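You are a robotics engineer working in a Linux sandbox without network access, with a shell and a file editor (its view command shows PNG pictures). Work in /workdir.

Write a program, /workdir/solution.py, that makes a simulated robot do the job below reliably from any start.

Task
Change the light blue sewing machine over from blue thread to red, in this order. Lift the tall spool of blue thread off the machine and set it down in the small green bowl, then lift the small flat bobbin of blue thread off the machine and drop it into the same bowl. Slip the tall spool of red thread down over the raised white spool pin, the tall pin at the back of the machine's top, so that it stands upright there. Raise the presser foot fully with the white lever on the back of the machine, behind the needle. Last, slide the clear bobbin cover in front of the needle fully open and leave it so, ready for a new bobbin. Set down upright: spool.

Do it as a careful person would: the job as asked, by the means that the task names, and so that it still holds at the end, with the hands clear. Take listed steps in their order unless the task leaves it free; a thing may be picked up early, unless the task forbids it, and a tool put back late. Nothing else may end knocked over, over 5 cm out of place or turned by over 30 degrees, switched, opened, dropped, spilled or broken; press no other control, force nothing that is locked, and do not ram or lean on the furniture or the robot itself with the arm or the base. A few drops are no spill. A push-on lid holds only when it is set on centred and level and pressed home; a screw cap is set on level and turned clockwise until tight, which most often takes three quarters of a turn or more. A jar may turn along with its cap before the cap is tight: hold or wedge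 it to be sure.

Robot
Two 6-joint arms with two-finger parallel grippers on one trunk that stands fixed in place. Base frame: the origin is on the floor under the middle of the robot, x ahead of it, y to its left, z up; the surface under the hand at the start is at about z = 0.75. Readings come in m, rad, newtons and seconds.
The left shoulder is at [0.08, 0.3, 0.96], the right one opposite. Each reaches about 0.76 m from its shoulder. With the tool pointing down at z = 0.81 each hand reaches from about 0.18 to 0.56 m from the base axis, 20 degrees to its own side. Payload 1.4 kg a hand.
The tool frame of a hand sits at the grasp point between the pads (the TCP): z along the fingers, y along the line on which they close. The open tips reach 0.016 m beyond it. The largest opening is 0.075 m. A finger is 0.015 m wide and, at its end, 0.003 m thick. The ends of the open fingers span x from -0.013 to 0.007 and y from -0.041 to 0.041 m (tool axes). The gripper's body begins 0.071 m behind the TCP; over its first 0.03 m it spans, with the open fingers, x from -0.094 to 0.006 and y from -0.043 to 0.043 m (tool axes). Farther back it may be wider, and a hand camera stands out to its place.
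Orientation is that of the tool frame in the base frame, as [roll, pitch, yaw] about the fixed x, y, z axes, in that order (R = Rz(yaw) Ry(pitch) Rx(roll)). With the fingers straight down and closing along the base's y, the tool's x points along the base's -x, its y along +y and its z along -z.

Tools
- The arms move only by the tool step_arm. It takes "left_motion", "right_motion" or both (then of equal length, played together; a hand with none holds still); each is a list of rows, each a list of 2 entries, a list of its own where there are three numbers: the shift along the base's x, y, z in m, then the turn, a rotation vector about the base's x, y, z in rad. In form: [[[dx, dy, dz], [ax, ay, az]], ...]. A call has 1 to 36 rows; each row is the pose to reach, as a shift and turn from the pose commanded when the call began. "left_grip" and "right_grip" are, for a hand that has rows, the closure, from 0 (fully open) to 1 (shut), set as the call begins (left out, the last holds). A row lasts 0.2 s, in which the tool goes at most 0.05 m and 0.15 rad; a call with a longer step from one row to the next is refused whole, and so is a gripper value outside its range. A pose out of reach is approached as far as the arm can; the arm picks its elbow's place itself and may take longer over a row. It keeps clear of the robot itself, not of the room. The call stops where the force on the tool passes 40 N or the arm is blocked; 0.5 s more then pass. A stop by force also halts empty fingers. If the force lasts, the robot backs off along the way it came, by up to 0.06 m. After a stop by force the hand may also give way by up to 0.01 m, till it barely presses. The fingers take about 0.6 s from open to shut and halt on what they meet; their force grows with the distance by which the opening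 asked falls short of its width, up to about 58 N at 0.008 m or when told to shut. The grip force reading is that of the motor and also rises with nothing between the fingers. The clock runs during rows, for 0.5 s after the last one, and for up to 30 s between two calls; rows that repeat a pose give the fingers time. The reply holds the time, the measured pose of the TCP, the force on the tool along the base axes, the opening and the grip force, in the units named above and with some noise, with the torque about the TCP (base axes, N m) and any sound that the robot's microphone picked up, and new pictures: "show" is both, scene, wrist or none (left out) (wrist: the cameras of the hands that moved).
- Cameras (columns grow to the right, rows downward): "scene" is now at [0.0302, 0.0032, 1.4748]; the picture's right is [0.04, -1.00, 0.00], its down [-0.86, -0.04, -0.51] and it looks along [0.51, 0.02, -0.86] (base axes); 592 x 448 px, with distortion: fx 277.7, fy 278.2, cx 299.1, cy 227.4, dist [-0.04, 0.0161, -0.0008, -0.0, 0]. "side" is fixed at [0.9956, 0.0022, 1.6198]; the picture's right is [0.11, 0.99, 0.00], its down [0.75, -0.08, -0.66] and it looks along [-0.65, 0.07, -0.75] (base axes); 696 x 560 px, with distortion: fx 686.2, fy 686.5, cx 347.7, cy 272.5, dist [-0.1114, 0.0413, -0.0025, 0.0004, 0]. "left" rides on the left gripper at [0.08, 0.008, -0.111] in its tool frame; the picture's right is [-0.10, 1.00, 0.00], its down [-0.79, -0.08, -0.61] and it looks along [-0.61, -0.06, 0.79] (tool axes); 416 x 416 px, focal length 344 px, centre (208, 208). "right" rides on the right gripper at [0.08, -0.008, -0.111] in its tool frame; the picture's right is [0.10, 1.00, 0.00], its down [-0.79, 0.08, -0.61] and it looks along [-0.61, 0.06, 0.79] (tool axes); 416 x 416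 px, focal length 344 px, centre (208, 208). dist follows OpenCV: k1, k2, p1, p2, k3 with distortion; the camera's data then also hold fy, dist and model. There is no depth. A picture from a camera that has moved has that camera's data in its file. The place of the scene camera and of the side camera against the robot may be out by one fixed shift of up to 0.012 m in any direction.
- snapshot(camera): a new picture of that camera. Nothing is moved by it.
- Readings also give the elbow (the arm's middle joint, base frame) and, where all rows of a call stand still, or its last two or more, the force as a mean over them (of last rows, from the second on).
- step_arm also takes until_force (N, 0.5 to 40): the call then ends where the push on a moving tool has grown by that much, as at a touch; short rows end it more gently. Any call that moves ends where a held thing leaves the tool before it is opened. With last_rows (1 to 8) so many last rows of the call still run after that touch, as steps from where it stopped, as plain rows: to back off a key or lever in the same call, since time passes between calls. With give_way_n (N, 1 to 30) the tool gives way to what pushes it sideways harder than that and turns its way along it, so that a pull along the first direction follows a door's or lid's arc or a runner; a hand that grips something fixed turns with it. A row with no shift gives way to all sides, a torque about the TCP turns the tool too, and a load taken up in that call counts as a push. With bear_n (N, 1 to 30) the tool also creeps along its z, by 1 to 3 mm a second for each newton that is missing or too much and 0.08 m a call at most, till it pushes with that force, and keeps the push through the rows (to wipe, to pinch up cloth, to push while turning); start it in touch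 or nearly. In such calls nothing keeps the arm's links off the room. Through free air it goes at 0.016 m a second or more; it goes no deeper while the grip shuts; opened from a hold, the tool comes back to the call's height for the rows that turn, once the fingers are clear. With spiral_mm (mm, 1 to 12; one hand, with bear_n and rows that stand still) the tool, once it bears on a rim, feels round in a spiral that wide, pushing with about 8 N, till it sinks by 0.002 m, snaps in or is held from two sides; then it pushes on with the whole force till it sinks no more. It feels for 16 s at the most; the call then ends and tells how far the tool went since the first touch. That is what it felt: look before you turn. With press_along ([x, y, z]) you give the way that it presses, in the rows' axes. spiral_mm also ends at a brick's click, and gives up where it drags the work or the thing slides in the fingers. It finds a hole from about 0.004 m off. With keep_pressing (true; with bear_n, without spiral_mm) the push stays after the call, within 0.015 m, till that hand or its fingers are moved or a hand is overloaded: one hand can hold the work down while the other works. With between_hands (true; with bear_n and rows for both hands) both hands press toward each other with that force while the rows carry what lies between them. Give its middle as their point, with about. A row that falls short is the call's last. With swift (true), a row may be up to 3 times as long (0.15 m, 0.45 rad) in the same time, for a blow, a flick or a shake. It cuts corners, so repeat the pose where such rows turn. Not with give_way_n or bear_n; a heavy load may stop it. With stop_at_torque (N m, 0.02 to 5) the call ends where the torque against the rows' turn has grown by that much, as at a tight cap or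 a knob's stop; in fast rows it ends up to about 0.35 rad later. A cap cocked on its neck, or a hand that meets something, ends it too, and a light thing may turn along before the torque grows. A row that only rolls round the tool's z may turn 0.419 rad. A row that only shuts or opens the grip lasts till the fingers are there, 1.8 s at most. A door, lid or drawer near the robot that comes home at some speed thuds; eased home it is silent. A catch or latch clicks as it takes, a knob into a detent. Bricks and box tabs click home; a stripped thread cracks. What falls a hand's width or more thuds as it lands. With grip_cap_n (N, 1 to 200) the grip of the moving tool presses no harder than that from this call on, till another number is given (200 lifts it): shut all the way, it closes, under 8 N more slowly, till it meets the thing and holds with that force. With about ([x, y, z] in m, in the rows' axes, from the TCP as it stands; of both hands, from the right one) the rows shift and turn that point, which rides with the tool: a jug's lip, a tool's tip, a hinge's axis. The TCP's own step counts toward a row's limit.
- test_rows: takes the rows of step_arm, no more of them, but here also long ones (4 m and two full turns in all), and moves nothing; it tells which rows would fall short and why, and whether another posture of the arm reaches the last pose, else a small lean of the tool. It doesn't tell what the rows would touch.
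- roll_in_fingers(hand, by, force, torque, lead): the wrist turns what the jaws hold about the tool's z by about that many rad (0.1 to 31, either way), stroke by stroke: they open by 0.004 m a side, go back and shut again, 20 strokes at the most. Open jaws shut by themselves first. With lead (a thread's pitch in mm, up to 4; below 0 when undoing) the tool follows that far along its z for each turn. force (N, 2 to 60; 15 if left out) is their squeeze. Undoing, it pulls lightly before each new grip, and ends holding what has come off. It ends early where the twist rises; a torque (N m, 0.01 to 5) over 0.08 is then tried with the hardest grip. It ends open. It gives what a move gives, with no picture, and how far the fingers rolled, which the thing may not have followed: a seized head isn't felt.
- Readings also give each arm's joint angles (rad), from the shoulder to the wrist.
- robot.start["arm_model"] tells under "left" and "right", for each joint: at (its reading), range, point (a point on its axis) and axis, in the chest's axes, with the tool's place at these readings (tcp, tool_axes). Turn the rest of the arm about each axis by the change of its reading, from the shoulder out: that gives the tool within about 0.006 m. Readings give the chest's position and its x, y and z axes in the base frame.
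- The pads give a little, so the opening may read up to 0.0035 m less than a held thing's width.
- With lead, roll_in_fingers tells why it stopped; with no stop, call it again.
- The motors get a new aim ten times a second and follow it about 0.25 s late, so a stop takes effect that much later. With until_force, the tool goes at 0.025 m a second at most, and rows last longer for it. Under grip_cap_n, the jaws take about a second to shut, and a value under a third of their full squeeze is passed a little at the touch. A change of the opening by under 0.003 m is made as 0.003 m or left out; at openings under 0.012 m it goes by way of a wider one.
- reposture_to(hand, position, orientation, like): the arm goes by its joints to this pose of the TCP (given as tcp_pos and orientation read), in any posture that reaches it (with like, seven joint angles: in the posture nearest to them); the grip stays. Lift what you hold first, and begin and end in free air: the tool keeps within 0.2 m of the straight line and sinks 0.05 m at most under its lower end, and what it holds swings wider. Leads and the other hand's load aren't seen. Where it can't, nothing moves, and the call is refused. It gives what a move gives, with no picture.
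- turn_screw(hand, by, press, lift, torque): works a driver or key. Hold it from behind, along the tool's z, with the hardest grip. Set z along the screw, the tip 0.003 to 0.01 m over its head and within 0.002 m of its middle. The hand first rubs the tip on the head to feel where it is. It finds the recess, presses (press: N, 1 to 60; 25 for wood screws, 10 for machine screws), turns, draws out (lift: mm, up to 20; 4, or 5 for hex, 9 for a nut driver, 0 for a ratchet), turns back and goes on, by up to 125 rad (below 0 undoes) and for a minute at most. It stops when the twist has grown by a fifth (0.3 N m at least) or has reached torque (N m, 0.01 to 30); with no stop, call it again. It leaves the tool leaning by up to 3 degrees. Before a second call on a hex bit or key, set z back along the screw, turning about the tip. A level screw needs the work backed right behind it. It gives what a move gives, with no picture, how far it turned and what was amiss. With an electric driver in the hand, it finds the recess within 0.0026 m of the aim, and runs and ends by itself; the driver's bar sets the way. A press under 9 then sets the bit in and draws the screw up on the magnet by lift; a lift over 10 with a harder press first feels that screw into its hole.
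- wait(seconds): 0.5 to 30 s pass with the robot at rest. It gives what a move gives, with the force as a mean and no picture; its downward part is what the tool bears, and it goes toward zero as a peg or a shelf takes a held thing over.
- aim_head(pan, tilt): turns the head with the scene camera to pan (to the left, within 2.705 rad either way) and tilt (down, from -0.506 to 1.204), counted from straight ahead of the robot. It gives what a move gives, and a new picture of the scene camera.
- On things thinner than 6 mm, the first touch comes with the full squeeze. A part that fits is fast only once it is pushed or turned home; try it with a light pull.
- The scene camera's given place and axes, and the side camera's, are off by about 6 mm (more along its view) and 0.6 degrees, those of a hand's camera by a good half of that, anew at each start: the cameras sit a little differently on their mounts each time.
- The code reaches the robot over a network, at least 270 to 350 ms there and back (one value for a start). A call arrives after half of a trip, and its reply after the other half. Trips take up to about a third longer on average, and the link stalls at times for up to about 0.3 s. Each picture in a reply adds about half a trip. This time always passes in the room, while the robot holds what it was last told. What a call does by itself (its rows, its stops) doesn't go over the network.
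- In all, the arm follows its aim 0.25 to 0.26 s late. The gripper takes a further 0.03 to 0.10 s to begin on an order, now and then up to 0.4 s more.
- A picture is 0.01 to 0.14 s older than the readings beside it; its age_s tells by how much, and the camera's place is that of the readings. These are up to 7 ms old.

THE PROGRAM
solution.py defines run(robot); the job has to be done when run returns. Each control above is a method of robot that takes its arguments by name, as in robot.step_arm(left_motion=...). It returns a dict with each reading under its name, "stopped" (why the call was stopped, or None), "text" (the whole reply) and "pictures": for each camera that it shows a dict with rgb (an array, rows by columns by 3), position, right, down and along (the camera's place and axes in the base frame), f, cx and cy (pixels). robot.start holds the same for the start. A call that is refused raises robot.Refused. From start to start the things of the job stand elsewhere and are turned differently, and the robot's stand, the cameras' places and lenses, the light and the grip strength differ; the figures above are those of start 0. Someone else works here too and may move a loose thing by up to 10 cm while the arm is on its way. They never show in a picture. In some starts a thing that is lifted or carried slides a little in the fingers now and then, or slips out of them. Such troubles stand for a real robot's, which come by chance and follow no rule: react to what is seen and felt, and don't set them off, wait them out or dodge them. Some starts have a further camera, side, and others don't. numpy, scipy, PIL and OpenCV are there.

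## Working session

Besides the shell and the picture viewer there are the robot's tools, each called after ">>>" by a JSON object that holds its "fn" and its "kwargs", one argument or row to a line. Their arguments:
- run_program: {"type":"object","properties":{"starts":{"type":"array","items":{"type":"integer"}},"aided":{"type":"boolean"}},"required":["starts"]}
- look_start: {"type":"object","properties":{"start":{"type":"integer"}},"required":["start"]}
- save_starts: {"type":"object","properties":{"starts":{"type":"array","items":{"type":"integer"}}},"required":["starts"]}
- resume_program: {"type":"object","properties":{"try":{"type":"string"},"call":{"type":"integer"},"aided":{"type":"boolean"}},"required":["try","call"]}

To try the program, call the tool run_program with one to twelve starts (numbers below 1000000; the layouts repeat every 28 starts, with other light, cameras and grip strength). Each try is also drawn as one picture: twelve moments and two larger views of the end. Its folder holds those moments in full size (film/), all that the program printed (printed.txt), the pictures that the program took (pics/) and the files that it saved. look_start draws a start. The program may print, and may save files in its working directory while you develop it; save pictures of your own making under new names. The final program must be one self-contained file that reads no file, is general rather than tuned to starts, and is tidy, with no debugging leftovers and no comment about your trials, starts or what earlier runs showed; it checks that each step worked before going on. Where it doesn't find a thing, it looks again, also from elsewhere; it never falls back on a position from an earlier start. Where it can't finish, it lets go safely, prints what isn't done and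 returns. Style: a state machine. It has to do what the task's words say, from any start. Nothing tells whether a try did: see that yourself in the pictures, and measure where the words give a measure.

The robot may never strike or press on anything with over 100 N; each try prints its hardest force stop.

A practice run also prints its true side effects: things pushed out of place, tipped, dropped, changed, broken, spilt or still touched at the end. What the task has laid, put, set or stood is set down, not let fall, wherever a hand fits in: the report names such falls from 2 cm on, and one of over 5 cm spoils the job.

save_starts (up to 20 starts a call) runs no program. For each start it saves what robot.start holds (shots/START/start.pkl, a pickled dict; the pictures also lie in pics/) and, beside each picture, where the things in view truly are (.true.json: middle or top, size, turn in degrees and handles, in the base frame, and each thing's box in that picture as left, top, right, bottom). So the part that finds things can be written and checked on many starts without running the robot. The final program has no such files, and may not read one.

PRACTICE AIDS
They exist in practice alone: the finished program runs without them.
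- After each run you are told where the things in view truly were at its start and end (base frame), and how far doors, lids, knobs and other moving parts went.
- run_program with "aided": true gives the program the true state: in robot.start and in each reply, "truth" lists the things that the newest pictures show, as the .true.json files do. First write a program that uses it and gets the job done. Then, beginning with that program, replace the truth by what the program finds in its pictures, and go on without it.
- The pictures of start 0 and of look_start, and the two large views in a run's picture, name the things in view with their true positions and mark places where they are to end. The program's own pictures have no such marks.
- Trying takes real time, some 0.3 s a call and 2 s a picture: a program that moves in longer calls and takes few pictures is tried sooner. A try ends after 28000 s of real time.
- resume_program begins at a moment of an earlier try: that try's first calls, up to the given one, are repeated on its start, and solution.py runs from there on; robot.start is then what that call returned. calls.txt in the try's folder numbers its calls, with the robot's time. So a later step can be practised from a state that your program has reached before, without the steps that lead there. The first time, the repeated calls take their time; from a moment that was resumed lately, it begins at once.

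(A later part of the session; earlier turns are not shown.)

```bash
cd /workdir; cat src/g_arm.py
```

```text
# ---------------------------------------------------------------- an arm

class Trouble(Exception):
    """A step could not be carried out."""


class Arm:
    """Moves one arm in the machine's frame, and looks through its camera."""

    LAG = np.array([6, 12, 9, 5, 5, 5]) * 1e-3       # by so much each joint trails its command
    PLAY = np.array([2.8, 0, 0, 0, 0, 0]) * 1e-3     # the first joint has no weight on it to take up its play
    SHAKE = np.outer([.75, -.65, .55, -.45, .37, -.28, .15, 0], [10, 35, -28, 25, 18, 18]) * 1e-3
    SHOULDER, PLANAR = np.eye(6)[1], np.eye(6)[1:4]
    SETTLING = 0.6 * DEGREE                          # the most that a link's deflection changes in a row
    OPEN, SPAN = 75 * MM, 0.58                       # the widest gap; the wrist's farthest distance from the shoulder

    def __init__(self, robot, side):
        self.robot, self.side = robot, side
        start = robot.start
        self.chain = Chain(start['arm_model'][side], pose(start['chest position'], np.transpose(start['chest axes'])))
        self.q = self.chain.rest
        self._read(start)
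        self.command = self.reading
        self.calibration = self.room = self.other = None
        self.load = self.held = None                 # the thing in the hand, and its pose in the tool frame
        parked = hand_pose((0.28, 0.3 if side == 'left' else -0.3, 1.05), 0, 50)
        self.parked = self.chain.solve(parked, self.chain.rest)[0]
        view = View(start['pictures'][side])
        guess = inv(view.camera) @ self.reading
        fit = Fit(view, fingers_shape(self.gap), guess, carried(spread([2, 2, 4], 0.2), inv(guess)))
        self.camera = inv(fit.pose if fit.share > 0.5 else guess)

    def move_in(self, room, base, other):
        self.room, self.calibration, self.other = room, Calibration(self.chain, base), other

    @property
    def tool(self):
        return self.calibration.tool(self.q)

    @property
    def shoulder(self):
        return self.calibration.joints(self.q)[1]

    def _read(self, reply):
        value = lambda name: np.array(reply[f'{self.side}_{name}'], float)
        self.reading = pose(value('tcp_pos'), Rotation.from_euler('xyz', value('orientation')).as_matrix())
        self.motors = self.chain.sharpened(value('joint angles')[self.chain.used], self.reading)
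        self.q = np.clip(self.q, self.motors - self.PLAY, self.motors + self.PLAY)
        self.gap = float(value('finger_gap'))

    # ------------------------------------------------------------ moving

    def _send(self, commands, **options):
        rows = difference(commands, self.command)
        reply = self.robot.step_arm(**{f'{self.side}_motion': rows.reshape(-1, 2, 3).tolist()}, **options)
        self._read(reply)
        self.command = self.reading if reply['stopped'] else commands[-1]
        if self.load and not self.spans(self.load):
            lost, self.load = self.load, None
            raise Trouble(f'the {lost.name} slipped out of the fingers')
        return reply

    def _play(self, commands):
        """Send the commanded poses in rows that are short enough. Tells whether nothing stopped the arm."""
        rows = [self.command]
        for command in commands:
            count = self._rows_for(rows[-1], command, 45 * MM, 0.14)
            rows += list(between(rows[-1], command, np.arange(1, count + 1) / count))
        return not any(self._send(np.array(rows[i:i + 36]))['stopped'] for i in range(1, len(rows), 36))

    @staticmethod
    def _rows_for(A, B, shift, turn):
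        step = difference(A, B)
        return int(max(length(step[:3]) / shift, length(step[3:]) / turn)) + 1

    def follow(self, postures, afresh=False):
        """Go through the postures, one a row, leading each joint by its lag. Tells whether nothing stopped the arm."""
        postures = self._unhurried(postures)
        lag = self.chain.solve(self.command, self.q, limited=False)[0] - self.q
        lag = np.clip(lag, -self.LAG, self.LAG) if afresh else lag
        leads = []
        for step in np.diff(np.r_[[self.q], postures], axis=0):
            way = np.sign(step) * (np.abs(step) > 3e-4)
            ahead = np.maximum(way * lag, -self.LAG)
            lag = np.where(way, way * np.maximum(ahead, np.minimum(ahead + 2 * np.abs(step), self.LAG)), lag)
            leads.append(lag)
        before = postures[np.abs(postures[:, 0] - postures[-1, 0]) > 3 * self.PLAY[0]]
        self.q = before[-1] if len(before) else self.q
        return self._play(self.chain.forward(postures + leads)[0][[*range(len(leads)), -1]])

    def _unhurried(self, postures):
        """The same way with rows put in wherever the links would not settle as fast as the motors move."""
        if self.calibration is None:
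            return postures
        way = np.r_[[self.q], postures]
        counts = np.abs(np.diff(self.calibration.deflection(way), axis=0)).max(1) // self.SETTLING + 1
        return np.concatenate([np.linspace(a, b, int(n) + 1)[1:] for a, b, n in zip(way, postures, counts)])

    def sweep(self, start, end):
        """Postures on the joints' straight way, a row apart."""
        tools = self.chain.forward(np.linspace(start, end, 5))[0]
        steps = difference(tools[1:], tools[:-1])
        count = int(4 * max(length(steps[:, :3]).max() / (32 * MM), length(steps[:, 3:]).max() / 0.11)) + 1
        return np.linspace(start, end, count + 1)[1:]

    def settle(self, goal):
        """Shake the joints free of their friction, ever more gently, so that they come to rest at a posture nearby."""
        if self._play(self.chain.forward(goal + self.SHAKE)[0]):
            self.q, self.command = self.motors, between(self.command, self.reading, [0.6])[0]

    def travel(self, goal, margin=25 * MM):
        """Go to a posture, round whatever is in the way."""
        for _ in range(3):
            stops = [self.q, *self._route(goal, margin), goal]
            way = [self.sweep(a, b) for a, b in zip(stops, stops[1:]) if length(a - b) > 1e-6]
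            if not way or self.follow(np.concatenate(way), afresh=True):
                return
        raise Trouble(f'the {self.side} arm is stopped on its way')

    def park(self):
        if np.abs(self.q - self.parked).max() > 0.05:
            if self.room:
                self.travel(self.parked)
            else:
                self.follow(self.sweep(self.q, self.parked))

    def go(self, target, margin=20 * MM):
        """Travel to a pose in free air and come to rest there."""
        goal = self.posture_for(target)
        self.travel(goal, margin)
        self.settle(goal)

    def glide(self, target, step=8 * MM, afresh=False):
        """Go straight to a pose, by `step` a row."""
        for _ in range(2):
            count = self._rows_for(self.tool, target, step, step / 0.15)
            way = between(self.tool, target, np.arange(1, count + 1) / count)
            if self.follow(self.calibration.solve(way, self.q)[0], afresh):
                return
        raise Trouble(f'the {self.side} hand is stopped')

    def lower(self, target, within):
        """Come down on a pose from above, until the hand is within that height of it or bears on something."""
        height = np.inf
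        for _ in range(4):
            last, height = height, (place(self.tool) - place(target))[2]
            if height < within or last - height < 0.5 * MM:
                break
            self.glide(target, 3 * MM)
        return (place(self.tool) - place(target))[2]

    def dip_way(self, point):
        """How a point on the hand moves, for each metre that it sinks, when the shoulder alone lowers the arm."""
        moved = apply(self.calibration.tool(self.q + 1e-3 * self.SHOULDER), point) - apply(self.tool, point)
        return moved / -moved[2], 1e-3 / -moved[2]

    def dip(self, point, depth):
        """Lower a point on the hand by the shoulder alone; the other joints stay where their friction holds them."""
        height = apply(self.tool, point)[2] - depth
        for _ in range(3):
            depth = apply(self.tool, point)[2] - height
            if depth > 1.5 * MM:
                steps = np.linspace(0, depth, int(depth / (2.5 * MM)) + 2)[1:]
                self.follow(self.q + np.outer(steps * self.dip_way(point)[1], self.SHOULDER))

    def sink(self, target):
        """Take the load toward a pose within the arm's own plane; the joints that would swing it aside stay at rest."""
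        foot, weights = self.tool @ self.held, np.repeat([1, 0.03], 3)
        moves = difference(self.calibration.tool(self.q + 1e-3 * self.PLANAR) @ self.held, foot) / 1e-3
        step = np.linalg.lstsq((moves * weights).T, difference(target, foot) * weights, rcond=None)[0] @ self.PLANAR
        self.follow(self.q + np.outer(np.linspace(0.25, 1, 4), step))

    def shove(self, shift, step=4 * MM):
        """Shift the command, whether the hand can follow or not: the soft joints turn what it lacks into a push."""
        count = int(length(shift) / step) + 1
        shift = axes(self.calibration.base).T @ shift
        return self._play(shifted(self.command, np.outer(np.r_[np.arange(1, count + 1) / count, 1], shift)))

    def push(self, shift, spare):
        """Move the hand against whatever resists, with the command running ahead by no more than `spare`."""
        way, goal, left = unit(shift), place(self.tool) + shift, length(shift) + spare
        while left > MM and (goal - place(self.tool)) @ way > 0:
            step = min(max((goal - place(self.tool)) @ way, 4 * MM), left)
            self.shove(step * way)
            left -= step

    def set_gap(self, gap, **options):
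        closure = float(np.clip(1 - gap / self.OPEN, 0, 1))
        self._send(self.command[None], **{f'{self.side}_grip': closure}, **options)

    def spans(self, thing):
        """Whether the fingers stand as far apart as the thing is wide."""
        return -5 * MM < self.gap - 2 * thing.radius < 4 * MM

    def let_go(self, gap):
        self.load = None
        self.set_gap(gap)

    # ------------------------------------------------------------ planning

    def posture_for(self, target):
        for start in (self.q, self.chain.rest):
            q, reached = self.calibration.solve(target, start)
            if reached:
                return q
        raise Trouble(f'the place is out of the {self.side} arm\'s reach')

    def _balls(self, q, gaps):
        centres, radii = hand_balls(gaps, self.camera)
        links, link_radii = arm_balls(self.calibration.joints(q))
        return np.concatenate([apply(self.calibration.tool(q), centres), links], -2), np.r_[radii, link_radii]

    def _bulk(self, q):
        """Centres and radii of a few balls that hold the forearm and the hand with room to spare."""
        links, radii = arm_balls(self.calibration.joints(q))
        hand = apply(self.calibration.tool(q), [mm(0, 0, -15), mm(-40, 0, -85), mm(-40, 0, -150), place(self.camera)])
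        return np.concatenate([links, hand], -2), np.r_[radii + 10 * MM, mm(50, 70, 50, 30)]

    def clearances(self, q):
        """At each posture, the least distance of the arm and its load from each solid and from the other arm."""
        centres, radii = self._balls(q, [self.gap])
        if self.load:
            axis = np.outer([0.2, 0.5, 0.8], 2 * self.load.middle)
            centres = np.concatenate([centres, apply(self.calibration.tool(q) @ self.held, axis)], -2)
            radii = np.r_[radii, np.full(3, 1.1 * self.load.radius)]
        (mine, my_radii), (others, other_radii) = self._bulk(q), self.other._bulk(self.other.q)
        apart = (length(mine[..., None, :] - others) - other_radii - my_radii[:, None]).min((-1, -2))
        return np.concatenate([self.room.clearances(centres, radii), apart[..., None]], -1)

    def is_cramped(self):
        return self.room.clearances(*self._balls(self.q, [self.gap]), ['clutter']).min() < 15 * MM

    def rate(self, tools, gaps, ignore=(), margin=3 * MM):
        """The cost of working through each row of tool poses; infinite where the arm cannot reach or does not fit."""
        cost = np.full(tools.shape[:-3], np.inf)
        hopeful = (length(apply(tools, mm(0, 0, -185)) - self.shoulder) < self.SPAN) & (place(tools @ self.camera)[..., 2] > 0)
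        left = np.array(hopeful.all(-1))
        if left.any():
            q, reached = self.calibration.solve(tools[left], self.chain.rest)
            left[left], q = reached.all(-1), q[reached.all(-1)]
        if left.any():
            clear = np.concatenate([self.room.clearances(*self._balls(some, gaps), (*ignore, 'clutter')).min((-1, -2))
                                    for some in np.array_split(q, len(q) // 100 + 1)])
            tight = 0.15 / (self.calibration.slack(q).min(-1) + 0.03) + 3 * margin / np.maximum(clear, margin)
            cost[left] = np.where(clear > margin, tight, np.inf)
        return cost

    def _is_free(self, start, end, margin):
        """Whether the joints' straight way keeps `margin` clear of each solid, or as clear as its ends do."""
        tools = self.chain.forward(np.array([start, end]))[0]
        way = np.linspace(start, end, self._rows_for(*tools, 12 * MM, 0.06) + 2)
        clear = self.clearances(way)
        gone = np.r_[0, np.cumsum(length(np.diff(place(self.chain.forward(way)[0]), axis=0)))][:, None]
        eased = np.minimum(clear[0] + 0.15 * gone, clear[-1] + 0.15 * (gone[-1] - gone))
        return np.all(clear >= np.minimum(margin, eased - 2 * MM))

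    def _route(self, goal, margin):
        """Postures to go by: none if the way is free, or else the cheapest of some raised and drawn-back ones."""
        if self._is_free(self.q, goal, margin):
            return []
        vias = []
        for end, q in zip(self.calibration.tool(np.array([self.q, goal])), (self.q, goal)):
            rise, retreat, aside = grid((0, 40, 100, 180, 280), (0, 50, 120, 200), (-80, 0, 80)) * MM
            backward = -unit((end[:3, 2] - 0.3 * end[:3, 0]) * [1, 1, 0])
            shifts = np.outer(rise, UP) + np.outer(retreat, backward) + np.outer(aside, np.cross(UP, backward))
            postures, reached = self.calibration.solve(shifted(end, shifts), q)
            postures = np.r_[postures[reached], [self.parked]]
            vias.append([q] + list(postures[self.clearances(postures).min(-1) > margin]))
        cost = lambda *way: length(np.diff(way, axis=0) * [2, 2, 1.5, 1, 1, 0.5]).sum()
        known = {}

        def is_free(a, b):
            key = a.tobytes() + b.tobytes()
            if key not in known:
                known[key] = self._is_free(a, b, margin)
            return known[key]
        for a, b in sorted(itertools.product(*vias), key=lambda via: cost(self.q, *via, goal)):
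            if len(known) < 500 and is_free(self.q, a) and is_free(b, goal) and is_free(a, b):
                return [a, b]
        raise Trouble(f'the {self.side} arm finds no free way')

    # ------------------------------------------------------------ looking

    def picture(self, beside_other=False):
        """A picture taken at rest, without the hand itself and, if asked, without the other hand."""
        view = View(self._send(self.command[None], show='wrist')['pictures'][self.side])
        view.camera = self.tool @ self.camera
        for hull in hand_hulls(self.gap, self.camera)[:-1]:
            view.hide(apply(self.tool, hull), 2)
        for hull in hand_hulls(self.other.gap, self.other.camera) if beside_other else ():
            view.hide(apply(self.other.tool, hull), 4)
        return view

    def correct(self, view):
        """Fit the machine in a picture just taken and learn from it. Tells whether the fit was good."""
        doubt = carried(2 * self.calibration.doubt(self.q) + spread(0.7, 0.15), self.tool)
        fit = Fit(view, MACHINE, inv(view.camera), doubt)
        good = fit.count >= 40 and fit.share > 0.55
        if good:
            tool = inv(self.camera @ fit.pose)
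            noise = np.linalg.inv(fit.information + np.linalg.inv(spread(50, 10)))
            self.calibration.learn(self.q, tool, carried(noise, inv(tool)))
            view.camera = self.tool @ self.camera
        return good

    def look(self, beside_other=False):
        view = self.picture(beside_other)
        self.correct(view)
        return view

    def face(self, point, heading, elevation, distance, margin=30 * MM, below=10, roll=0):
        """Bring the camera as near as it can come to this view of a point, `below` degrees under the picture's middle."""
        swing, rise, farther = grid(range(-60, 61, 10), range(-21, 31, 7), (-40, 0, 40, 90, 150, 230))
        sights = hand_pose(point, heading + swing, elevation + rise, roll) @ pose(-np.outer(distance + farther * MM, UP))
        tools = sights @ turned(90) @ turned(-below, ALONG) @ inv(self.camera)
        cost = (swing / 15) ** 2 + (rise / 10) ** 2 + (farther / 50) ** 2
        cost += self.rate(tools[:, None], [self.gap], ('plate', 'mast'), margin)
        if not MACHINE.solid(point):
            cost[MACHINE.hides(np.tile(point, (len(cost), 1)), place(sights))] = np.inf
        for best in np.argsort(cost)[:np.isfinite(cost).sum()]:
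            if self.clearances(self.posture_for(tools[best])).min() > 25 * MM:
                return self.go(tools[best], 25 * MM)
        raise Trouble(f'the {self.side} arm finds no place to look from')

    def bearing(self, point):
        return heading_of(point - self.shoulder)

    def calibrate(self):
        """Look at the machine from several sides, from far off at first. Tells whether enough of the views served."""
        outward = np.sign(self.bearing(MIDDLE) + (20 if self.side == 'right' else -20))
        views = ((5, 28, 420, 0), (35, 18, 340, 12), (-10, 35, 340, -12), (15, 8, 300, 0), (25, 30, 400, 0), (0, 15, 380, 8))
        for swing, elevation, distance, roll in views:
            count = len(self.calibration.postures)
            if count < 4:
                self.face(MIDDLE, self.bearing(MIDDLE) + outward * swing, elevation, distance * MM,
                          (90, 55, 45, 40)[count] * MM, 3, roll)
                self.look()
        return len(self.calibration.postures) >= 3
```

```bash
cd /workdir; cat src/h_find.py src/i_plan.py
```

```text
# ---------------------------------------------------------------- finding things

TABLE_HEIGHT = 0.75


def find_machine(view):
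    """The machine's pose in the base frame from a picture of the scene camera, or None."""
    inside = grid(range(-205, 60, 26), (-72, -30, 12), (55, 140, 175, 230)).T * MM
    inside = inside[MACHINE.solid(inside) == MACHINE.IN_BODY]
    tint = view.tint('light blue') * view.clear
    x, y, yaw = grid(np.arange(0.3, 0.95, 0.02), np.arange(-0.6, 0.7, 0.02), range(0, 360, 15))
    guesses = pose(np.c_[x, y, np.full(len(x), TABLE_HEIGHT)]) @ turned(yaw)
    scores = np.concatenate([view.at(tint, view.project(apply(inv(view.camera) @ some, inside))).mean(1)
                             for some in np.array_split(guesses, 20)])
    fits = []
    for _ in range(4):
        best = scores.argmax()
        fits.append(Fit(view, MACHINE, inv(view.camera) @ guesses[best], spread([15, 12, 7], [0.6, 0.6, 5])))
        scores[np.abs((yaw - yaw[best] + 180) % 360 - 180) < 20] = 0
    fit = max(fits, key=lambda fit: fit.count * fit.share)
    return view.camera @ fit.pose if fit.count > 30 and fit.share > 0.55 else None


def spot(view, thing, floor=0.0):
    """Places where the thing would explain a patch of its colour, as (how well, pose); the best comes first.

    It may rest on the machine's top or, beside the machine, at the height `floor`.
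    """
    tinted = cv2.morphologyEx(np.uint8(view.tint(thing.colour) > 0.5), cv2.MORPH_CLOSE, np.ones((3, 3))) & view.clear
    eye, found = place(view.camera), []
    for contour in cv2.findContours(tinted, cv2.RETR_EXTERNAL, cv2.CHAIN_APPROX_SIMPLE)[0]:
        patch = cv2.convexHull(np.float32(contour + grid((-.5, .5), (-.5, .5)).T).reshape(-1, 2))
        area = cv2.contourArea(patch)
        if area < 16:
            continue
        options = []
        for height, rest in itertools.product((floor, TOP), thing.rests):
            middle, aim = apply(rest, thing.middle), centroid(patch)
            for _ in range(2):
                ray = axes(view.camera) @ view.rays(aim)[0]
                reach = (height + middle[2] - eye[2]) / ray[2]
                foot = shifted(rest, eye + reach * ray - middle)
                points = apply(inv(view.camera) @ foot, thing.patch(apply(inv(foot), eye)))
                if not 0.06 < reach < 1.5 or len(points) < 6:
                    break
                drawn = cv2.convexHull(np.float32(view.project(points)))
                if not 0.3 < cv2.contourArea(drawn) / area < 4:
                    break
                aim = aim + centroid(patch) - centroid(drawn)
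            else:
                middle = apply(foot, thing.middle)
                on_machine = MACHINE.solid(np.r_[middle[:2], 30 * MM if height == floor else TOP - 6 * MM]) != MACHINE.AIR
                if on_machine == (height == TOP) and not MACHINE.hides(middle[None], eye)[0]:
                    shared = cv2.intersectConvexConvex(patch, drawn)[0]
                    options.append((shared / (area + cv2.contourArea(drawn) - shared) - 0.05 * is_lying(rest), foot))
        if options:
            found.append(max(options, key=lambda option: option[0]))
    return sorted(found, key=lambda option: -option[0])


def blue_in_bowl(view, bowl, spool):
    """The area of blue thread that shows inside the bowl beside the spool."""
    outline = lambda points: cv2.convexHull(np.int32(np.rint(view.project(apply(inv(view.camera), points)))))
    inside = np.zeros_like(view.clear)
    cv2.fillConvexPoly(inside, outline(apply(bowl, 52 * MM * fan(UP, 5) + BOWL.height * UP)), 1)
    cv2.fillConvexPoly(inside, outline(apply(spool, np.r_[tuple(14.5 * MM * fan(UP, 5) + z * UP for z in mm(0, 44))])), 0)
    pixel = length(place(bowl) - place(view.camera)) / view.focal[0]
    return np.sum(inside * view.clear * (view.tint('blue') > 0.3)) * pixel ** 2


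def contrast(view, part, T):
    """How well a moving part at the pose T stands out from its surroundings, in the same way on all of its sides."""
    T = inv(view.camera) @ T
    _, points, out, _ = part.shape.edges(place(inv(T)))
    pixels = view.project(apply(T, points))
    normals = unit(view.project(apply(T, points + 0.1 * MM * out)) - pixels)
    if view.is_clear(pixels + 2 * normals).mean() < 0.8:
        return 0.0
    across = np.array([-2.2, -1.2, 1.5, 2.5])[:, None] * normals[:, None, None]
    colours = np.log(view.colours(pixels[:, None, None] + grid((-.7, 0, .7), (-.7, 0, .7)).T[:, None] + across) + 20)
    rise = np.clip((colours[:, :, 2:].mean(2) - colours[:, :, :2].mean(2)) @ COLOUR_MIX[part.mixes].T, -0.1, 0.1)
    sides = np.rint((heading_of(normals) - np.median(heading_of(normals) % 90)) / 90) % 4
    by_side = np.array([rise[sides == side].mean(0) for side in np.unique(sides)])
    return (by_side.mean(0) + by_side.min(0)).max()


def opening(view, part):
    """How far a moving part is open, as a share of its travel, or None if the picture does not tell."""
    shares = np.linspace(0, 1.1, 34)
    scores = np.array([contrast(view, part, part.shut @ twist_pose(share * part.travel)) for share in shares])
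    best = scores.argmax()
    rival = scores[np.abs(shares - shares[best]) > 0.15].max()
    return shares[best] if scores[best] > max(part.faintest, 1.5 * rival) else None


def centroid(polygon):
    moments = cv2.moments(polygon)
    return np.array([moments['m10'], moments['m01']]) / moments['m00']


def is_lying(foot):
    return abs(foot[2, 2]) < 0.8


def behind_machine(view):
    return lambda points: MACHINE.hides(apply(view.camera, points) - 1.5 * MM * UP, place(view.camera))


def recognise(view, thing, foot, doubt):
    """The pose of a thing that rests within about `doubt` mm of `foot`, or None if the picture does not show it there."""
    lean = [6, 6, 0.1] if is_lying(foot) else [1, 1, 0.1]
    shift = axes(foot).T @ spread([doubt, doubt, 1.5], 0)[:3, :3] @ axes(foot)
    covariance = spread(0, lean)
    covariance[:3, :3] = shift
    fit = Fit(view, thing.shape, inv(view.camera) @ foot, carried(covariance, pose(thing.middle)), behind_machine(view))
    if fit.count < 12 or fit.share < 0.55:
        return None
    seen = view.camera @ fit.pose
    sight = apply(seen, thing.middle) - place(view.camera)
    by_size = (0.2 * MM / thing.radius) ** -2        # blur makes the distance of a small thing doubtful
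    by_guess = sight / mm(doubt, doubt, 1.5) ** 2
    seen = shifted(seen, sight * (by_guess @ (place(foot) - place(seen))) / (by_guess @ sight + by_size))
    return seen if is_lying(foot) else pose(place(seen))


# ---------------------------------------------------------------- choosing how to hold a reel

Way = namedtuple('Way', 'cost tool')
SPINS = turned(np.arange(0, 360, 10))
REST_SPOTS = pose([mm(x, y, 236) for x, y in ((-52, -8), (-80, -8), (-98, -35), (-135, -40), (-165, -40))])
TABLE_SPOTS = pose([mm(x, y, 0) for x, y in ((-60, 90), (-170, 90), (-200, -150), (-20, -160))])


def lift_at(foot):
    """How far a reel has to rise to be free of the place where it rests."""
    on_top = place(foot)[2] > TOP - 10 * MM and length(place(foot) - place(PIN)) > 15 * MM
    return (30 if on_top else 60) * MM * UP


def before(tool):
    """Where the open hand stands before it reaches in for a grip, and after it has let go."""
    return shifted(tool @ pose(mm(0, 0, -42)), 6 * MM * UP)


def ways(arm, reel, feet, grips):
    """For each grip, the best way for the arm to take the reel from one of the poses `feet` or to leave it there."""
    tools = feet @ grips[:, None]
    stations = np.stack([before(tools), tools, shifted(tools, lift_at(feet[0]))], -3)
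    cost = arm.rate(stations, [reel.opening, 2 * reel.radius], [reel.name], (1.2 if reel is BOBBIN else 2.5) * MM)
    cost += np.maximum(place(feet)[:, 2] - place(feet)[:, 2].min(), 0) / (15 * MM) * (not is_lying(feet[0]))
    return Way(cost.min(1), tools[np.arange(len(grips)), cost.argmin(1)])


def alike(reel, foot):
    """The poses in which a reel fills the same space."""
    over = pose(2 * reel.middle) @ turned(180, ALONG)
    return np.concatenate([foot @ SPINS, foot @ over @ SPINS]) if is_lying(foot) else foot @ SPINS


def drop_spots(bowl):
    """Poses inside the bowl, round its middle, from which the bobbin may fall."""
    swing, height = grid((0, 70, -70), (26, 46))
    beside = pose(-35 * MM * level(swing) + np.outer(height * MM, UP))
    return (bowl @ SPINS[::3, None] @ beside).reshape(-1, 4, 4)
```

```bash
cd /workdir; cat src/j_job.py
```

```text
# ---------------------------------------------------------------- the job

class State(Enum):
    """Each state is carried out by the Job's method of the same name, which returns the next one."""
    (SURVEY, NEXT_STEP, FIND, GRASP, CARRY, STAND_ON_TOP, STAND_IN_BOWL, DROP_IN_BOWL, CHECK_BOWL, SLIP_ON_PIN,
     RAISE_FOOT, OPEN_COVER, RECOVER, GIVE_UP, CLEAR_HANDS, END) = range(16)


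Step = namedtuple('Step', 'words start reel delivery')
STEPS = (Step('find the sewing machine', State.SURVEY, None, None),
         Step('stand the blue spool in the bowl', State.FIND, BLUE_SPOOL, State.STAND_IN_BOWL),
         Step('drop the blue bobbin into the bowl', State.FIND, BOBBIN, State.DROP_IN_BOWL),
         Step('slip the red spool over the spool pin', State.FIND, RED_SPOOL, State.SLIP_ON_PIN),
         Step('raise the presser foot', State.RAISE_FOOT, None, None),
         Step('slide the bobbin cover open', State.OPEN_COVER, None, None))


class Job:
    PATIENCE = 12                                    # so often a state may be entered for one step
    HOVER = 14 * MM                                  # the spool's height over the pin while it is being aimed

    def __init__(self, robot):
        self.robot = robot
        self.arms = [Arm(robot, side) for side in ('left', 'right')]
        self.arm = self.arms[0]                      # the one at work
        self.room = self.base = None
        self.places = {}
        self.cover = 0.0                             # how far it is open
        self.to_do = list(STEPS)

    def run(self):
        state, visits = State.NEXT_STEP, Counter()
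        while state is not State.END:
            visits[state, len(self.to_do)] += 1
            if visits[state, len(self.to_do)] > self.PATIENCE:
                state = State.GIVE_UP
            try:
                state = getattr(self, state.name.lower())()
            except (Trouble, self.robot.Refused) as trouble:
                print(f'{state.name}: {trouble}')
                state = {State.GIVE_UP: State.CLEAR_HANDS, State.CLEAR_HANDS: State.END}.get(state, State.RECOVER)
        for step in self.to_do:
            print(f'Not done: {step.words}.')

    @property
    def reel(self):
        return self.to_do[0].reel

    def step_done(self):
        print(f'Done: {self.to_do.pop(0).words}.')
        return State.NEXT_STEP

    def use(self, arm):
        arm.other.park()
        self.arm = arm

    def note(self, thing, foot):
        self.places[thing], self.room.solids[thing.name] = foot, thing.solid(foot)

    # ------------------------------------------------------------ searching

    def look(self):
        view = self.arm.look()
        view.hide(grid(*THREAD_GUIDE).T * MM, 0)
        if self.reel is BOBBIN:
            view.hide(apply(PIN, grid((-2.4, 2.4), (-2.4, 2.4), (0, 46)).T * MM), 1)
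        return view

    def overview(self, camera):
        """A picture from a camera that does not ride on a hand, with the arms out of its way."""
        for arm in self.arms:
            arm.park()
        return View(self.robot.snapshot(camera=camera)['pictures'][camera])

    def look_at(self, point, swing=0, elevation=40, distance=230 * MM):
        """A picture of a point by the arm at work or, if the other one is much nearer to it, by that one."""
        for arm in sorted(self.arms, key=lambda arm: length(point - arm.shoulder) - 0.15 * (arm is self.arm) - bool(arm.load)):
            try:
                self.use(arm)
                arm.face(point, arm.bearing(point) + swing, elevation, distance, below=20 if arm.load else 10)
                if not arm.load and arm.gap < 0.9 * arm.OPEN:
                    arm.set_gap(arm.OPEN)
                return self.look()
            except Trouble as trouble:
                print(trouble)

    def wide_views(self):
        for camera in ('scene', 'side'):
            if camera in self.robot.start['pictures']:
                view = self.overview(camera)
                view.camera = self.base @ view.camera
                yield view
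        for point in ((30, 110, 0), (-180, 110, 0), (-80, -30, 236), (-320, -40, 0), (-150, -190, 0), (50, -200, 0)):
            view = self.look_at(mm(*point), elevation=45, distance=0.36)
            if view:
                yield view

    def guesses(self, thing):
        """Places near the machine where the thing may be."""
        if thing in self.places:
            yield self.places[thing]
        for view in self.wide_views():
            yield from [foot for score, foot in spot(view, thing) if score > 0.25 and length(place(foot) - MIDDLE) < 0.5][:2]

    def sight(self, view, thing, guess, doubt):
        """The pose of the thing as the picture shows it at or near the guess, or None."""
        foot = recognise(view, thing, guess, doubt)
        floor = BOWL_FLOOR if thing is not BOWL and self.in_bowl(guess) else 0.0
        for score, other in spot(view, thing, floor) if foot is None else ():
            if foot is None and score > 0.5 and length(place(other) - place(guess)) < 0.15:
                foot = recognise(view, thing, other, 5)
        return foot

    def locate(self, thing):
        for guess in self.guesses(thing):
            view = self.look_at(apply(guess, thing.middle), distance=(280 if thing is BOWL else 220) * MM)
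            foot = self.sight(view, thing, guess, 7) if view else None
            if foot is not None:
                seats = [seat for seat in (PIN, WINDER) if length(place(seat) - place(foot)) < 5 * MM and not is_lying(foot)]
                return self.note(thing, seats[0] if seats else foot)
        raise Trouble(f'the {thing.name} is nowhere to be seen')

    def confirm(self, view, thing, doubt, must_show=True):
        """The thing's pose from a closer picture; it has to be still about where it was."""
        last = self.places[thing]
        foot = self.sight(view, thing, last, doubt)
        if foot is not None:
            self.note(thing, foot)
        elif not must_show or MACHINE.hides(apply(last, [thing.middle]), place(view.camera))[0]:
            return last
        if foot is None or length(place(foot) - place(last)) > 4 * doubt * MM or foot[:3, 2] @ last[:3, 2] < 0.9:
            raise Trouble(f'the {thing.name} is not where it was')
        return foot

    def opening_of(self, part, point, angles):
        """How far a moving part is open, by the first picture that shows it; `point` is given in the part's frame."""
        for swing, elevation in angles:
            view = self.look_at(apply(part.shut, point), swing, elevation, 200 * MM)
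            share = opening(view, part) if view else None
            if share is not None:
                return share
        return 0.0

    def in_bowl(self, foot):
        return BOWL in self.places and length(place(foot) - place(self.places[BOWL])) < 50 * MM

    # ------------------------------------------------------------ planning

    def destinations(self):
        if self.reel is BOBBIN:
            return drop_spots(self.places[BOWL])
        return (PIN if self.reel is RED_SPOOL else shifted(self.places[BOWL], BOWL_FLOOR * UP)) @ SPINS

    def costs(self, feet, so_far):
        """Adds to a table of costs, by arm and grip, what it takes to leave the reel at one of these poses."""
        total = so_far.copy()
        for arm, cost in zip(self.arms, total):
            cost[np.isfinite(cost)] += ways(arm, self.reel, feet, self.reel.grips[np.isfinite(cost)]).cost
        return total

    def detours(self):
        """For each rest spot, each arm and each grip: the cost of standing the reel there and delivering it afresh."""
        stand = np.array([self.costs(spot @ SPINS, np.zeros((2, len(self.reel.grips)))) for spot in REST_SPOTS])
        deliver = self.costs(self.destinations(), np.where(np.isfinite(stand).any(0), self.reel.insecurity, np.inf))
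        return stand, (stand + deliver).min((1, 2))

    def way_to(self, feet):
        """The best way to bring the load, as it is held, to one of these poses."""
        cost, tool = ways(self.arm, self.reel, feet, inv(self.arm.held)[None])
        return Way(cost[0], tool[0])

    # ------------------------------------------------------------ handling

    def feel_hold(self, view):
        """Measure how the load sits in the fingers: it lies midway between the pads, but may slide and swing there."""
        arm, reel = self.arm, self.reel
        axis = arm.held[:3, 2]
        guess = pose(place(arm.held) * [1, 0, 1]) @ turned(np.degrees(np.arctan2(axis[0], axis[2])), BACK)
        for shift, turn in ((2, 4), (7, 18)):
            doubt = carried(spread([shift, 0.25, shift], [0.35, turn, 0.1]), pose(place(inv(guess))[2] * UP))
            fit = Fit(view, reel.shape, inv(arm.camera) @ guess, doubt)
            if fit.count >= 10 and fit.share > 0.6:
                arm.held = arm.camera @ fit.pose
                return True
        return False

    def upright(self, spot, tool):
        """The tool pose nearest to `tool` at which the load stands upright on the spot."""
        return pose(place(spot)) @ turned(heading_of((tool @ self.arm.held)[:3, 0])) @ inv(self.arm.held)

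    def release(self, foot):
        arm = self.arm
        arm.let_go(self.reel.opening)
        self.note(self.reel, foot)
        arm.glide(before(arm.tool), 6 * MM, afresh=True)

    def set_down(self, spot, tool):
        tool = self.upright(spot, tool)
        self.arm.glide(shifted(tool, 8 * MM * UP))
        if self.arm.lower(shifted(tool, -1.5 * MM * UP), 2.5 * MM) > 12 * MM:
            raise Trouble(f'the {self.reel.name} does not get down')
        self.release(pose(np.r_[place(self.arm.tool @ self.arm.held)[:2], place(spot)[2]]))

    def put_on(self, spots, onward):
        """Stand the load on the spot that costs least, together with what follows from there."""
        options = [self.way_to(spot @ SPINS) for spot in spots]
        cost = np.array([way.cost for way in options]) + onward
        if np.isinf(cost.min()):
            raise Trouble(f'there is no place to stand the {self.reel.name}')
        spot, tool = spots[cost.argmin()], options[cost.argmin()].tool
        self.arm.go(shifted(tool, lift_at(spot)), 12 * MM)
        self.feel_hold(self.look())
        self.set_down(spot, tool)

    def hover_over_bowl(self):
        """Bring the load over the bowl and look at both once more; returns the tool pose for letting go."""
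        for near in (False, True):
            cost, tool = self.way_to(self.destinations())
            if np.isinf(cost):
                raise Trouble('the hand does not fit into the bowl')
            if near:
                return tool
            self.arm.go(shifted(tool, 60 * MM * UP))
            view = self.look()
            self.feel_hold(view)
            self.confirm(view, BOWL, 2.5)

    def lean(self):
        return np.degrees(np.arccos(min((self.arm.tool @ self.arm.held)[2, 2], 1)))

    def offset_from_pin(self):
        """Where the load's foot is from the pin's tip. Each hand camera tells it well across its line of sight."""
        arm = self.arm
        own, other = arm.look(), arm.other.look(beside_other=True)
        if not self.feel_hold(own):
            raise Trouble('the spool does not show in the fingers')
        foot = arm.tool @ arm.held
        fit = Fit(other, self.reel.shape, inv(other.camera) @ foot, spread(2.5, [1.5, 1.5, 0.1]))
        weights, total = np.zeros((3, 3)), np.zeros(3)
        for view, foot in [(own, foot)] + [(other, other.camera @ fit.pose)] * (fit.share > 0.5):
            pin = Fit(view, BARE_PIN, inv(view.camera) @ PIN, spread(1.0, [0.3, 0.3, 0.01]))
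            tip = apply(view.camera @ pin.pose if pin.share > 0.5 else PIN, PIN_TIP - place(PIN))
            sight = unit(tip - place(view.camera))
            weight = np.eye(3) - 0.98 * np.outer(sight, sight)
            weights, total = weights + weight, total + weight @ (place(foot) - tip)
        return np.linalg.solve(weights, total)

    def bring_fingertips(self, stations, awkward, touched):
        """Shut the hand that best works through one row of the stations, take it to the first, and return the row."""
        cost = np.array([arm.rate(stations, [0], [touched], 6 * MM) for arm in self.arms]) + awkward
        if np.isinf(cost.min()):
            raise Trouble('no hand gets there')
        side, row = np.unravel_index(cost.argmin(), cost.shape)
        self.use(self.arms[side])
        self.arm.set_gap(0)
        self.arm.go(stations[row, 0], 15 * MM)
        self.arm.look()
        return stations[row]

    # ------------------------------------------------------------ states

    def next_step(self):
        return self.to_do[0].start if self.to_do else State.CLEAR_HANDS

    def survey(self):
        machine = find_machine(self.overview('scene'))
        if machine is None:
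            raise Trouble('the machine is not in the picture')
        self.base = inv(machine)
        self.room = Room(self.base)
        self.note(BLUE_SPOOL, PIN)
        self.note(BOBBIN, WINDER)
        for arm, other in (self.arms, self.arms[::-1]):
            arm.move_in(self.room, self.base, other)
        for arm in self.arms[::-1]:
            self.use(arm)
            if not arm.calibrate():
                raise Trouble(f'the {arm.side} camera does not make out the machine')
        return self.step_done()

    def find(self):
        reel = self.reel
        if reel is not RED_SPOOL and BOWL not in self.places:
            self.locate(BOWL)
        self.locate(reel)
        foot = self.places[reel]
        there = foot is PIN if reel is RED_SPOOL else self.in_bowl(foot)
        return self.step_done() if there and (reel is BOBBIN or not is_lying(foot)) else State.GRASP

    def grasp(self):
        reel, foot = self.reel, self.places[self.reel]
        takes = [ways(arm, reel, alike(reel, foot), reel.grips) for arm in self.arms]
        take = np.array([way.cost for way in takes]) + reel.insecurity
        cost = self.costs(self.destinations(), take)
        if cost.min() > 7:
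            stand, onward = self.detours()
            cost = np.minimum(cost, take + (stand + onward[:, None, None]).min(0))
        if np.isinf(cost.min()):
            raise Trouble(f'no hand can take the {reel.name} where it is')
        side, grip = np.unravel_index(cost.argmin(), cost.shape)
        arm, hold = self.arms[side], inv(foot) @ takes[side].tool[grip]
        self.use(arm)
        arm.go(before(foot @ hold), 15 * MM)
        arm.set_gap(reel.opening)
        foot = self.confirm(self.look(), reel, 4)
        for _ in range(3):
            arm.glide(foot @ hold, 6 * MM)
            foot = self.confirm(self.look(), reel, 2.5, must_show=False)
            if length(place(inv(foot) @ arm.tool) - place(hold)) < 2 * MM:
                break
        arm.set_gap(0, grip_cap_n=25)
        if not arm.spans(reel):
            arm.set_gap(reel.opening)
            raise Trouble(f'the fingers missed the {reel.name}')
        arm.load, arm.held = reel, inv(arm.tool) @ foot @ hold @ inv(reel.grips[grip])
        del self.room.solids[reel.name]
        arm.glide(shifted(arm.tool, lift_at(foot)), 4 * MM)
        return State.CARRY

    def carry(self):
        self.feel_hold(self.look())
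        return self.to_do[0].delivery if np.isfinite(self.way_to(self.destinations()).cost) else State.STAND_ON_TOP

    def stand_on_top(self):
        self.put_on(REST_SPOTS, self.detours()[1])
        return State.FIND

    def stand_in_bowl(self):
        tool = self.hover_over_bowl()
        self.set_down(shifted(self.places[BOWL], BOWL_FLOOR * UP), tool)
        return State.FIND

    def drop_in_bowl(self):
        self.arm.glide(self.hover_over_bowl())
        self.release(self.places[BOWL])
        return State.CHECK_BOWL

    def check_bowl(self):
        for swing, elevation in ((0, 58), (45, 45), (-45, 45), (0, 35)):
            view = self.look_at(apply(self.places[BOWL], BOWL.middle), swing, elevation)
            spool = self.sight(view, BLUE_SPOOL, self.places[BLUE_SPOOL], 5) if view else None
            if spool is not None and not is_lying(spool) and blue_in_bowl(view, self.places[BOWL], spool) > 15 * MM ** 2:
                return self.step_done()
        return State.FIND

    def slip_on_pin(self):
        arm, helper = self.arm, self.arm.other
        seated = self.way_to(self.destinations()).tool
        arm.go(self.upright(pose(PIN_TIP + self.HOVER * UP), seated), 15 * MM)
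        heading = heading_of(seated[:3, 2]) + (85 if helper.side == 'right' else -85)
        helper.face(PIN_TIP, heading, 8, 210 * MM, 20 * MM)
        way = arm.dip_way(place(arm.held))[0]
        aim = PIN_TIP - self.HOVER * way
        for attempt in range(14):
            arm.settle(arm.posture_for(self.upright(pose(aim), seated)))
            offset = self.offset_from_pin()
            if length(offset + offset[2] * way) < (0.6 + 0.04 * attempt) * MM and self.lean() < 2.5:
                break
            aim = aim - (offset + self.HOVER * way) * max(0.8 / (attempt + 1), 0.35)
        else:
            raise Trouble('the spool does not come to rest over the pin')
        arm.dip(place(arm.held), offset[2] + 4 * MM)
        offset = self.offset_from_pin()
        if length(offset[:2]) > 2 * MM:
            raise Trouble('the spool missed the pin')
        seat = place(arm.tool @ arm.held) - offset + place(PIN) - PIN_TIP
        for _ in range(10):
            foot = arm.tool @ arm.held
            height = (place(foot) - seat)[2]
            if height < 11 * MM:
                break
            arm.sink(pose(seat + max(height - 8 * MM, 8 * MM) * UP) @ turned(heading_of(foot[:3, 0])))
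        else:
            raise Trouble('the spool does not get down on the pin')
        self.release(PIN)
        return State.FIND

    def raise_foot(self):
        heading, pitch, roll = grid(range(-140, -39, 10), range(-12, 25, 6), (-90, 90))
        under = hand_pose(apply(LEVER.shut, mm(0, 32, -41)), heading, pitch, roll) @ pose(mm(0, 0, -5))
        stations = np.stack([under @ pose(mm(0, 0, -35)), under, shifted(under, 50 * MM * UP)], 1)
        outside, under, raised = self.bring_fingertips(stations, (pitch / 15) ** 2 + ((heading + 90) / 40) ** 2, 'lever')
        self.arm.glide(under)
        self.look()
        self.arm.glide(raised, 4 * MM)
        self.arm.shove(8 * MM * UP)
        self.arm.glide(shifted(under, 25 * MM * UP), afresh=True)
        self.arm.glide(shifted(outside, 25 * MM * UP))
        if self.opening_of(LEVER, mm(0, 30, 5), ((0, 0), (-25, 10), (20, 20))) < 0.9:
            raise Trouble('the presser foot is not fully up')
        return self.step_done()

    def open_cover(self):
        lip = place(COVER.shut)
        heading, pitch, roll = grid(range(-20, 131, 10), range(16, 50, 4), (-40, -20, 0, 20, 40))
        touch = hand_pose(lip + 10 * MM * BACK + self.cover * COVER.travel[:3], heading, pitch, roll) @ pose(-FINGERTIP)
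        end = hand_pose(lip + COVER.travel[:3] - mm(0, 6, 12), heading, pitch, roll) @ pose(-FINGERTIP)
        stations = np.stack([shifted(touch, mm(0, -25, 20)), shifted(touch, 6 * MM * BACK), shifted(touch, 8 * MM * UP), end], 1)
        awkward = ((pitch - 26) / 20) ** 2 + ((heading - 80) / 60) ** 2 + (roll / 25) ** 2
        over = self.bring_fingertips(stations, awkward, 'bed')[2]
        arm = self.arm
        arm.glide(over)
        arm.glide(shifted(over, -12 * MM * UP), 3 * MM)
        arm.shove(-12 * MM * UP)
        arm.push((lip + COVER.travel[:3] - 2.5 * MM * BACK - apply(arm.tool, FINGERTIP)) * BACK, 28 * MM)
        arm.shove(20 * MM * UP)
        arm.glide(shifted(arm.tool, mm(0, -15, 20)), afresh=True)
        self.cover = self.opening_of(COVER, COVER.travel[:3], ((30, 30), (0, 25), (50, 40)))
        if self.cover < 0.93:
            raise Trouble('the cover is not fully open')
        return self.step_done()

    def recover(self):
        arm = self.arm
        if self.room and arm.calibration and arm.is_cramped():
            arm.glide(shifted(arm.tool, 45 * MM * UP) if arm.load else before(arm.tool), 5 * MM, afresh=True)
        if not arm.load:
            return State.NEXT_STEP
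        if self.reel is not RED_SPOOL:
            self.locate(BOWL)
        return State.CARRY

    def give_up(self):
        if self.arm.load:
            spots = np.r_[REST_SPOTS, TABLE_SPOTS]
            self.put_on(spots, np.zeros(len(spots)))
        return State.CLEAR_HANDS

    def clear_hands(self):
        for arm in (self.arm, self.arm.other):
            arm.park()
        return State.END


def run(robot):
    Job(robot).run()
```

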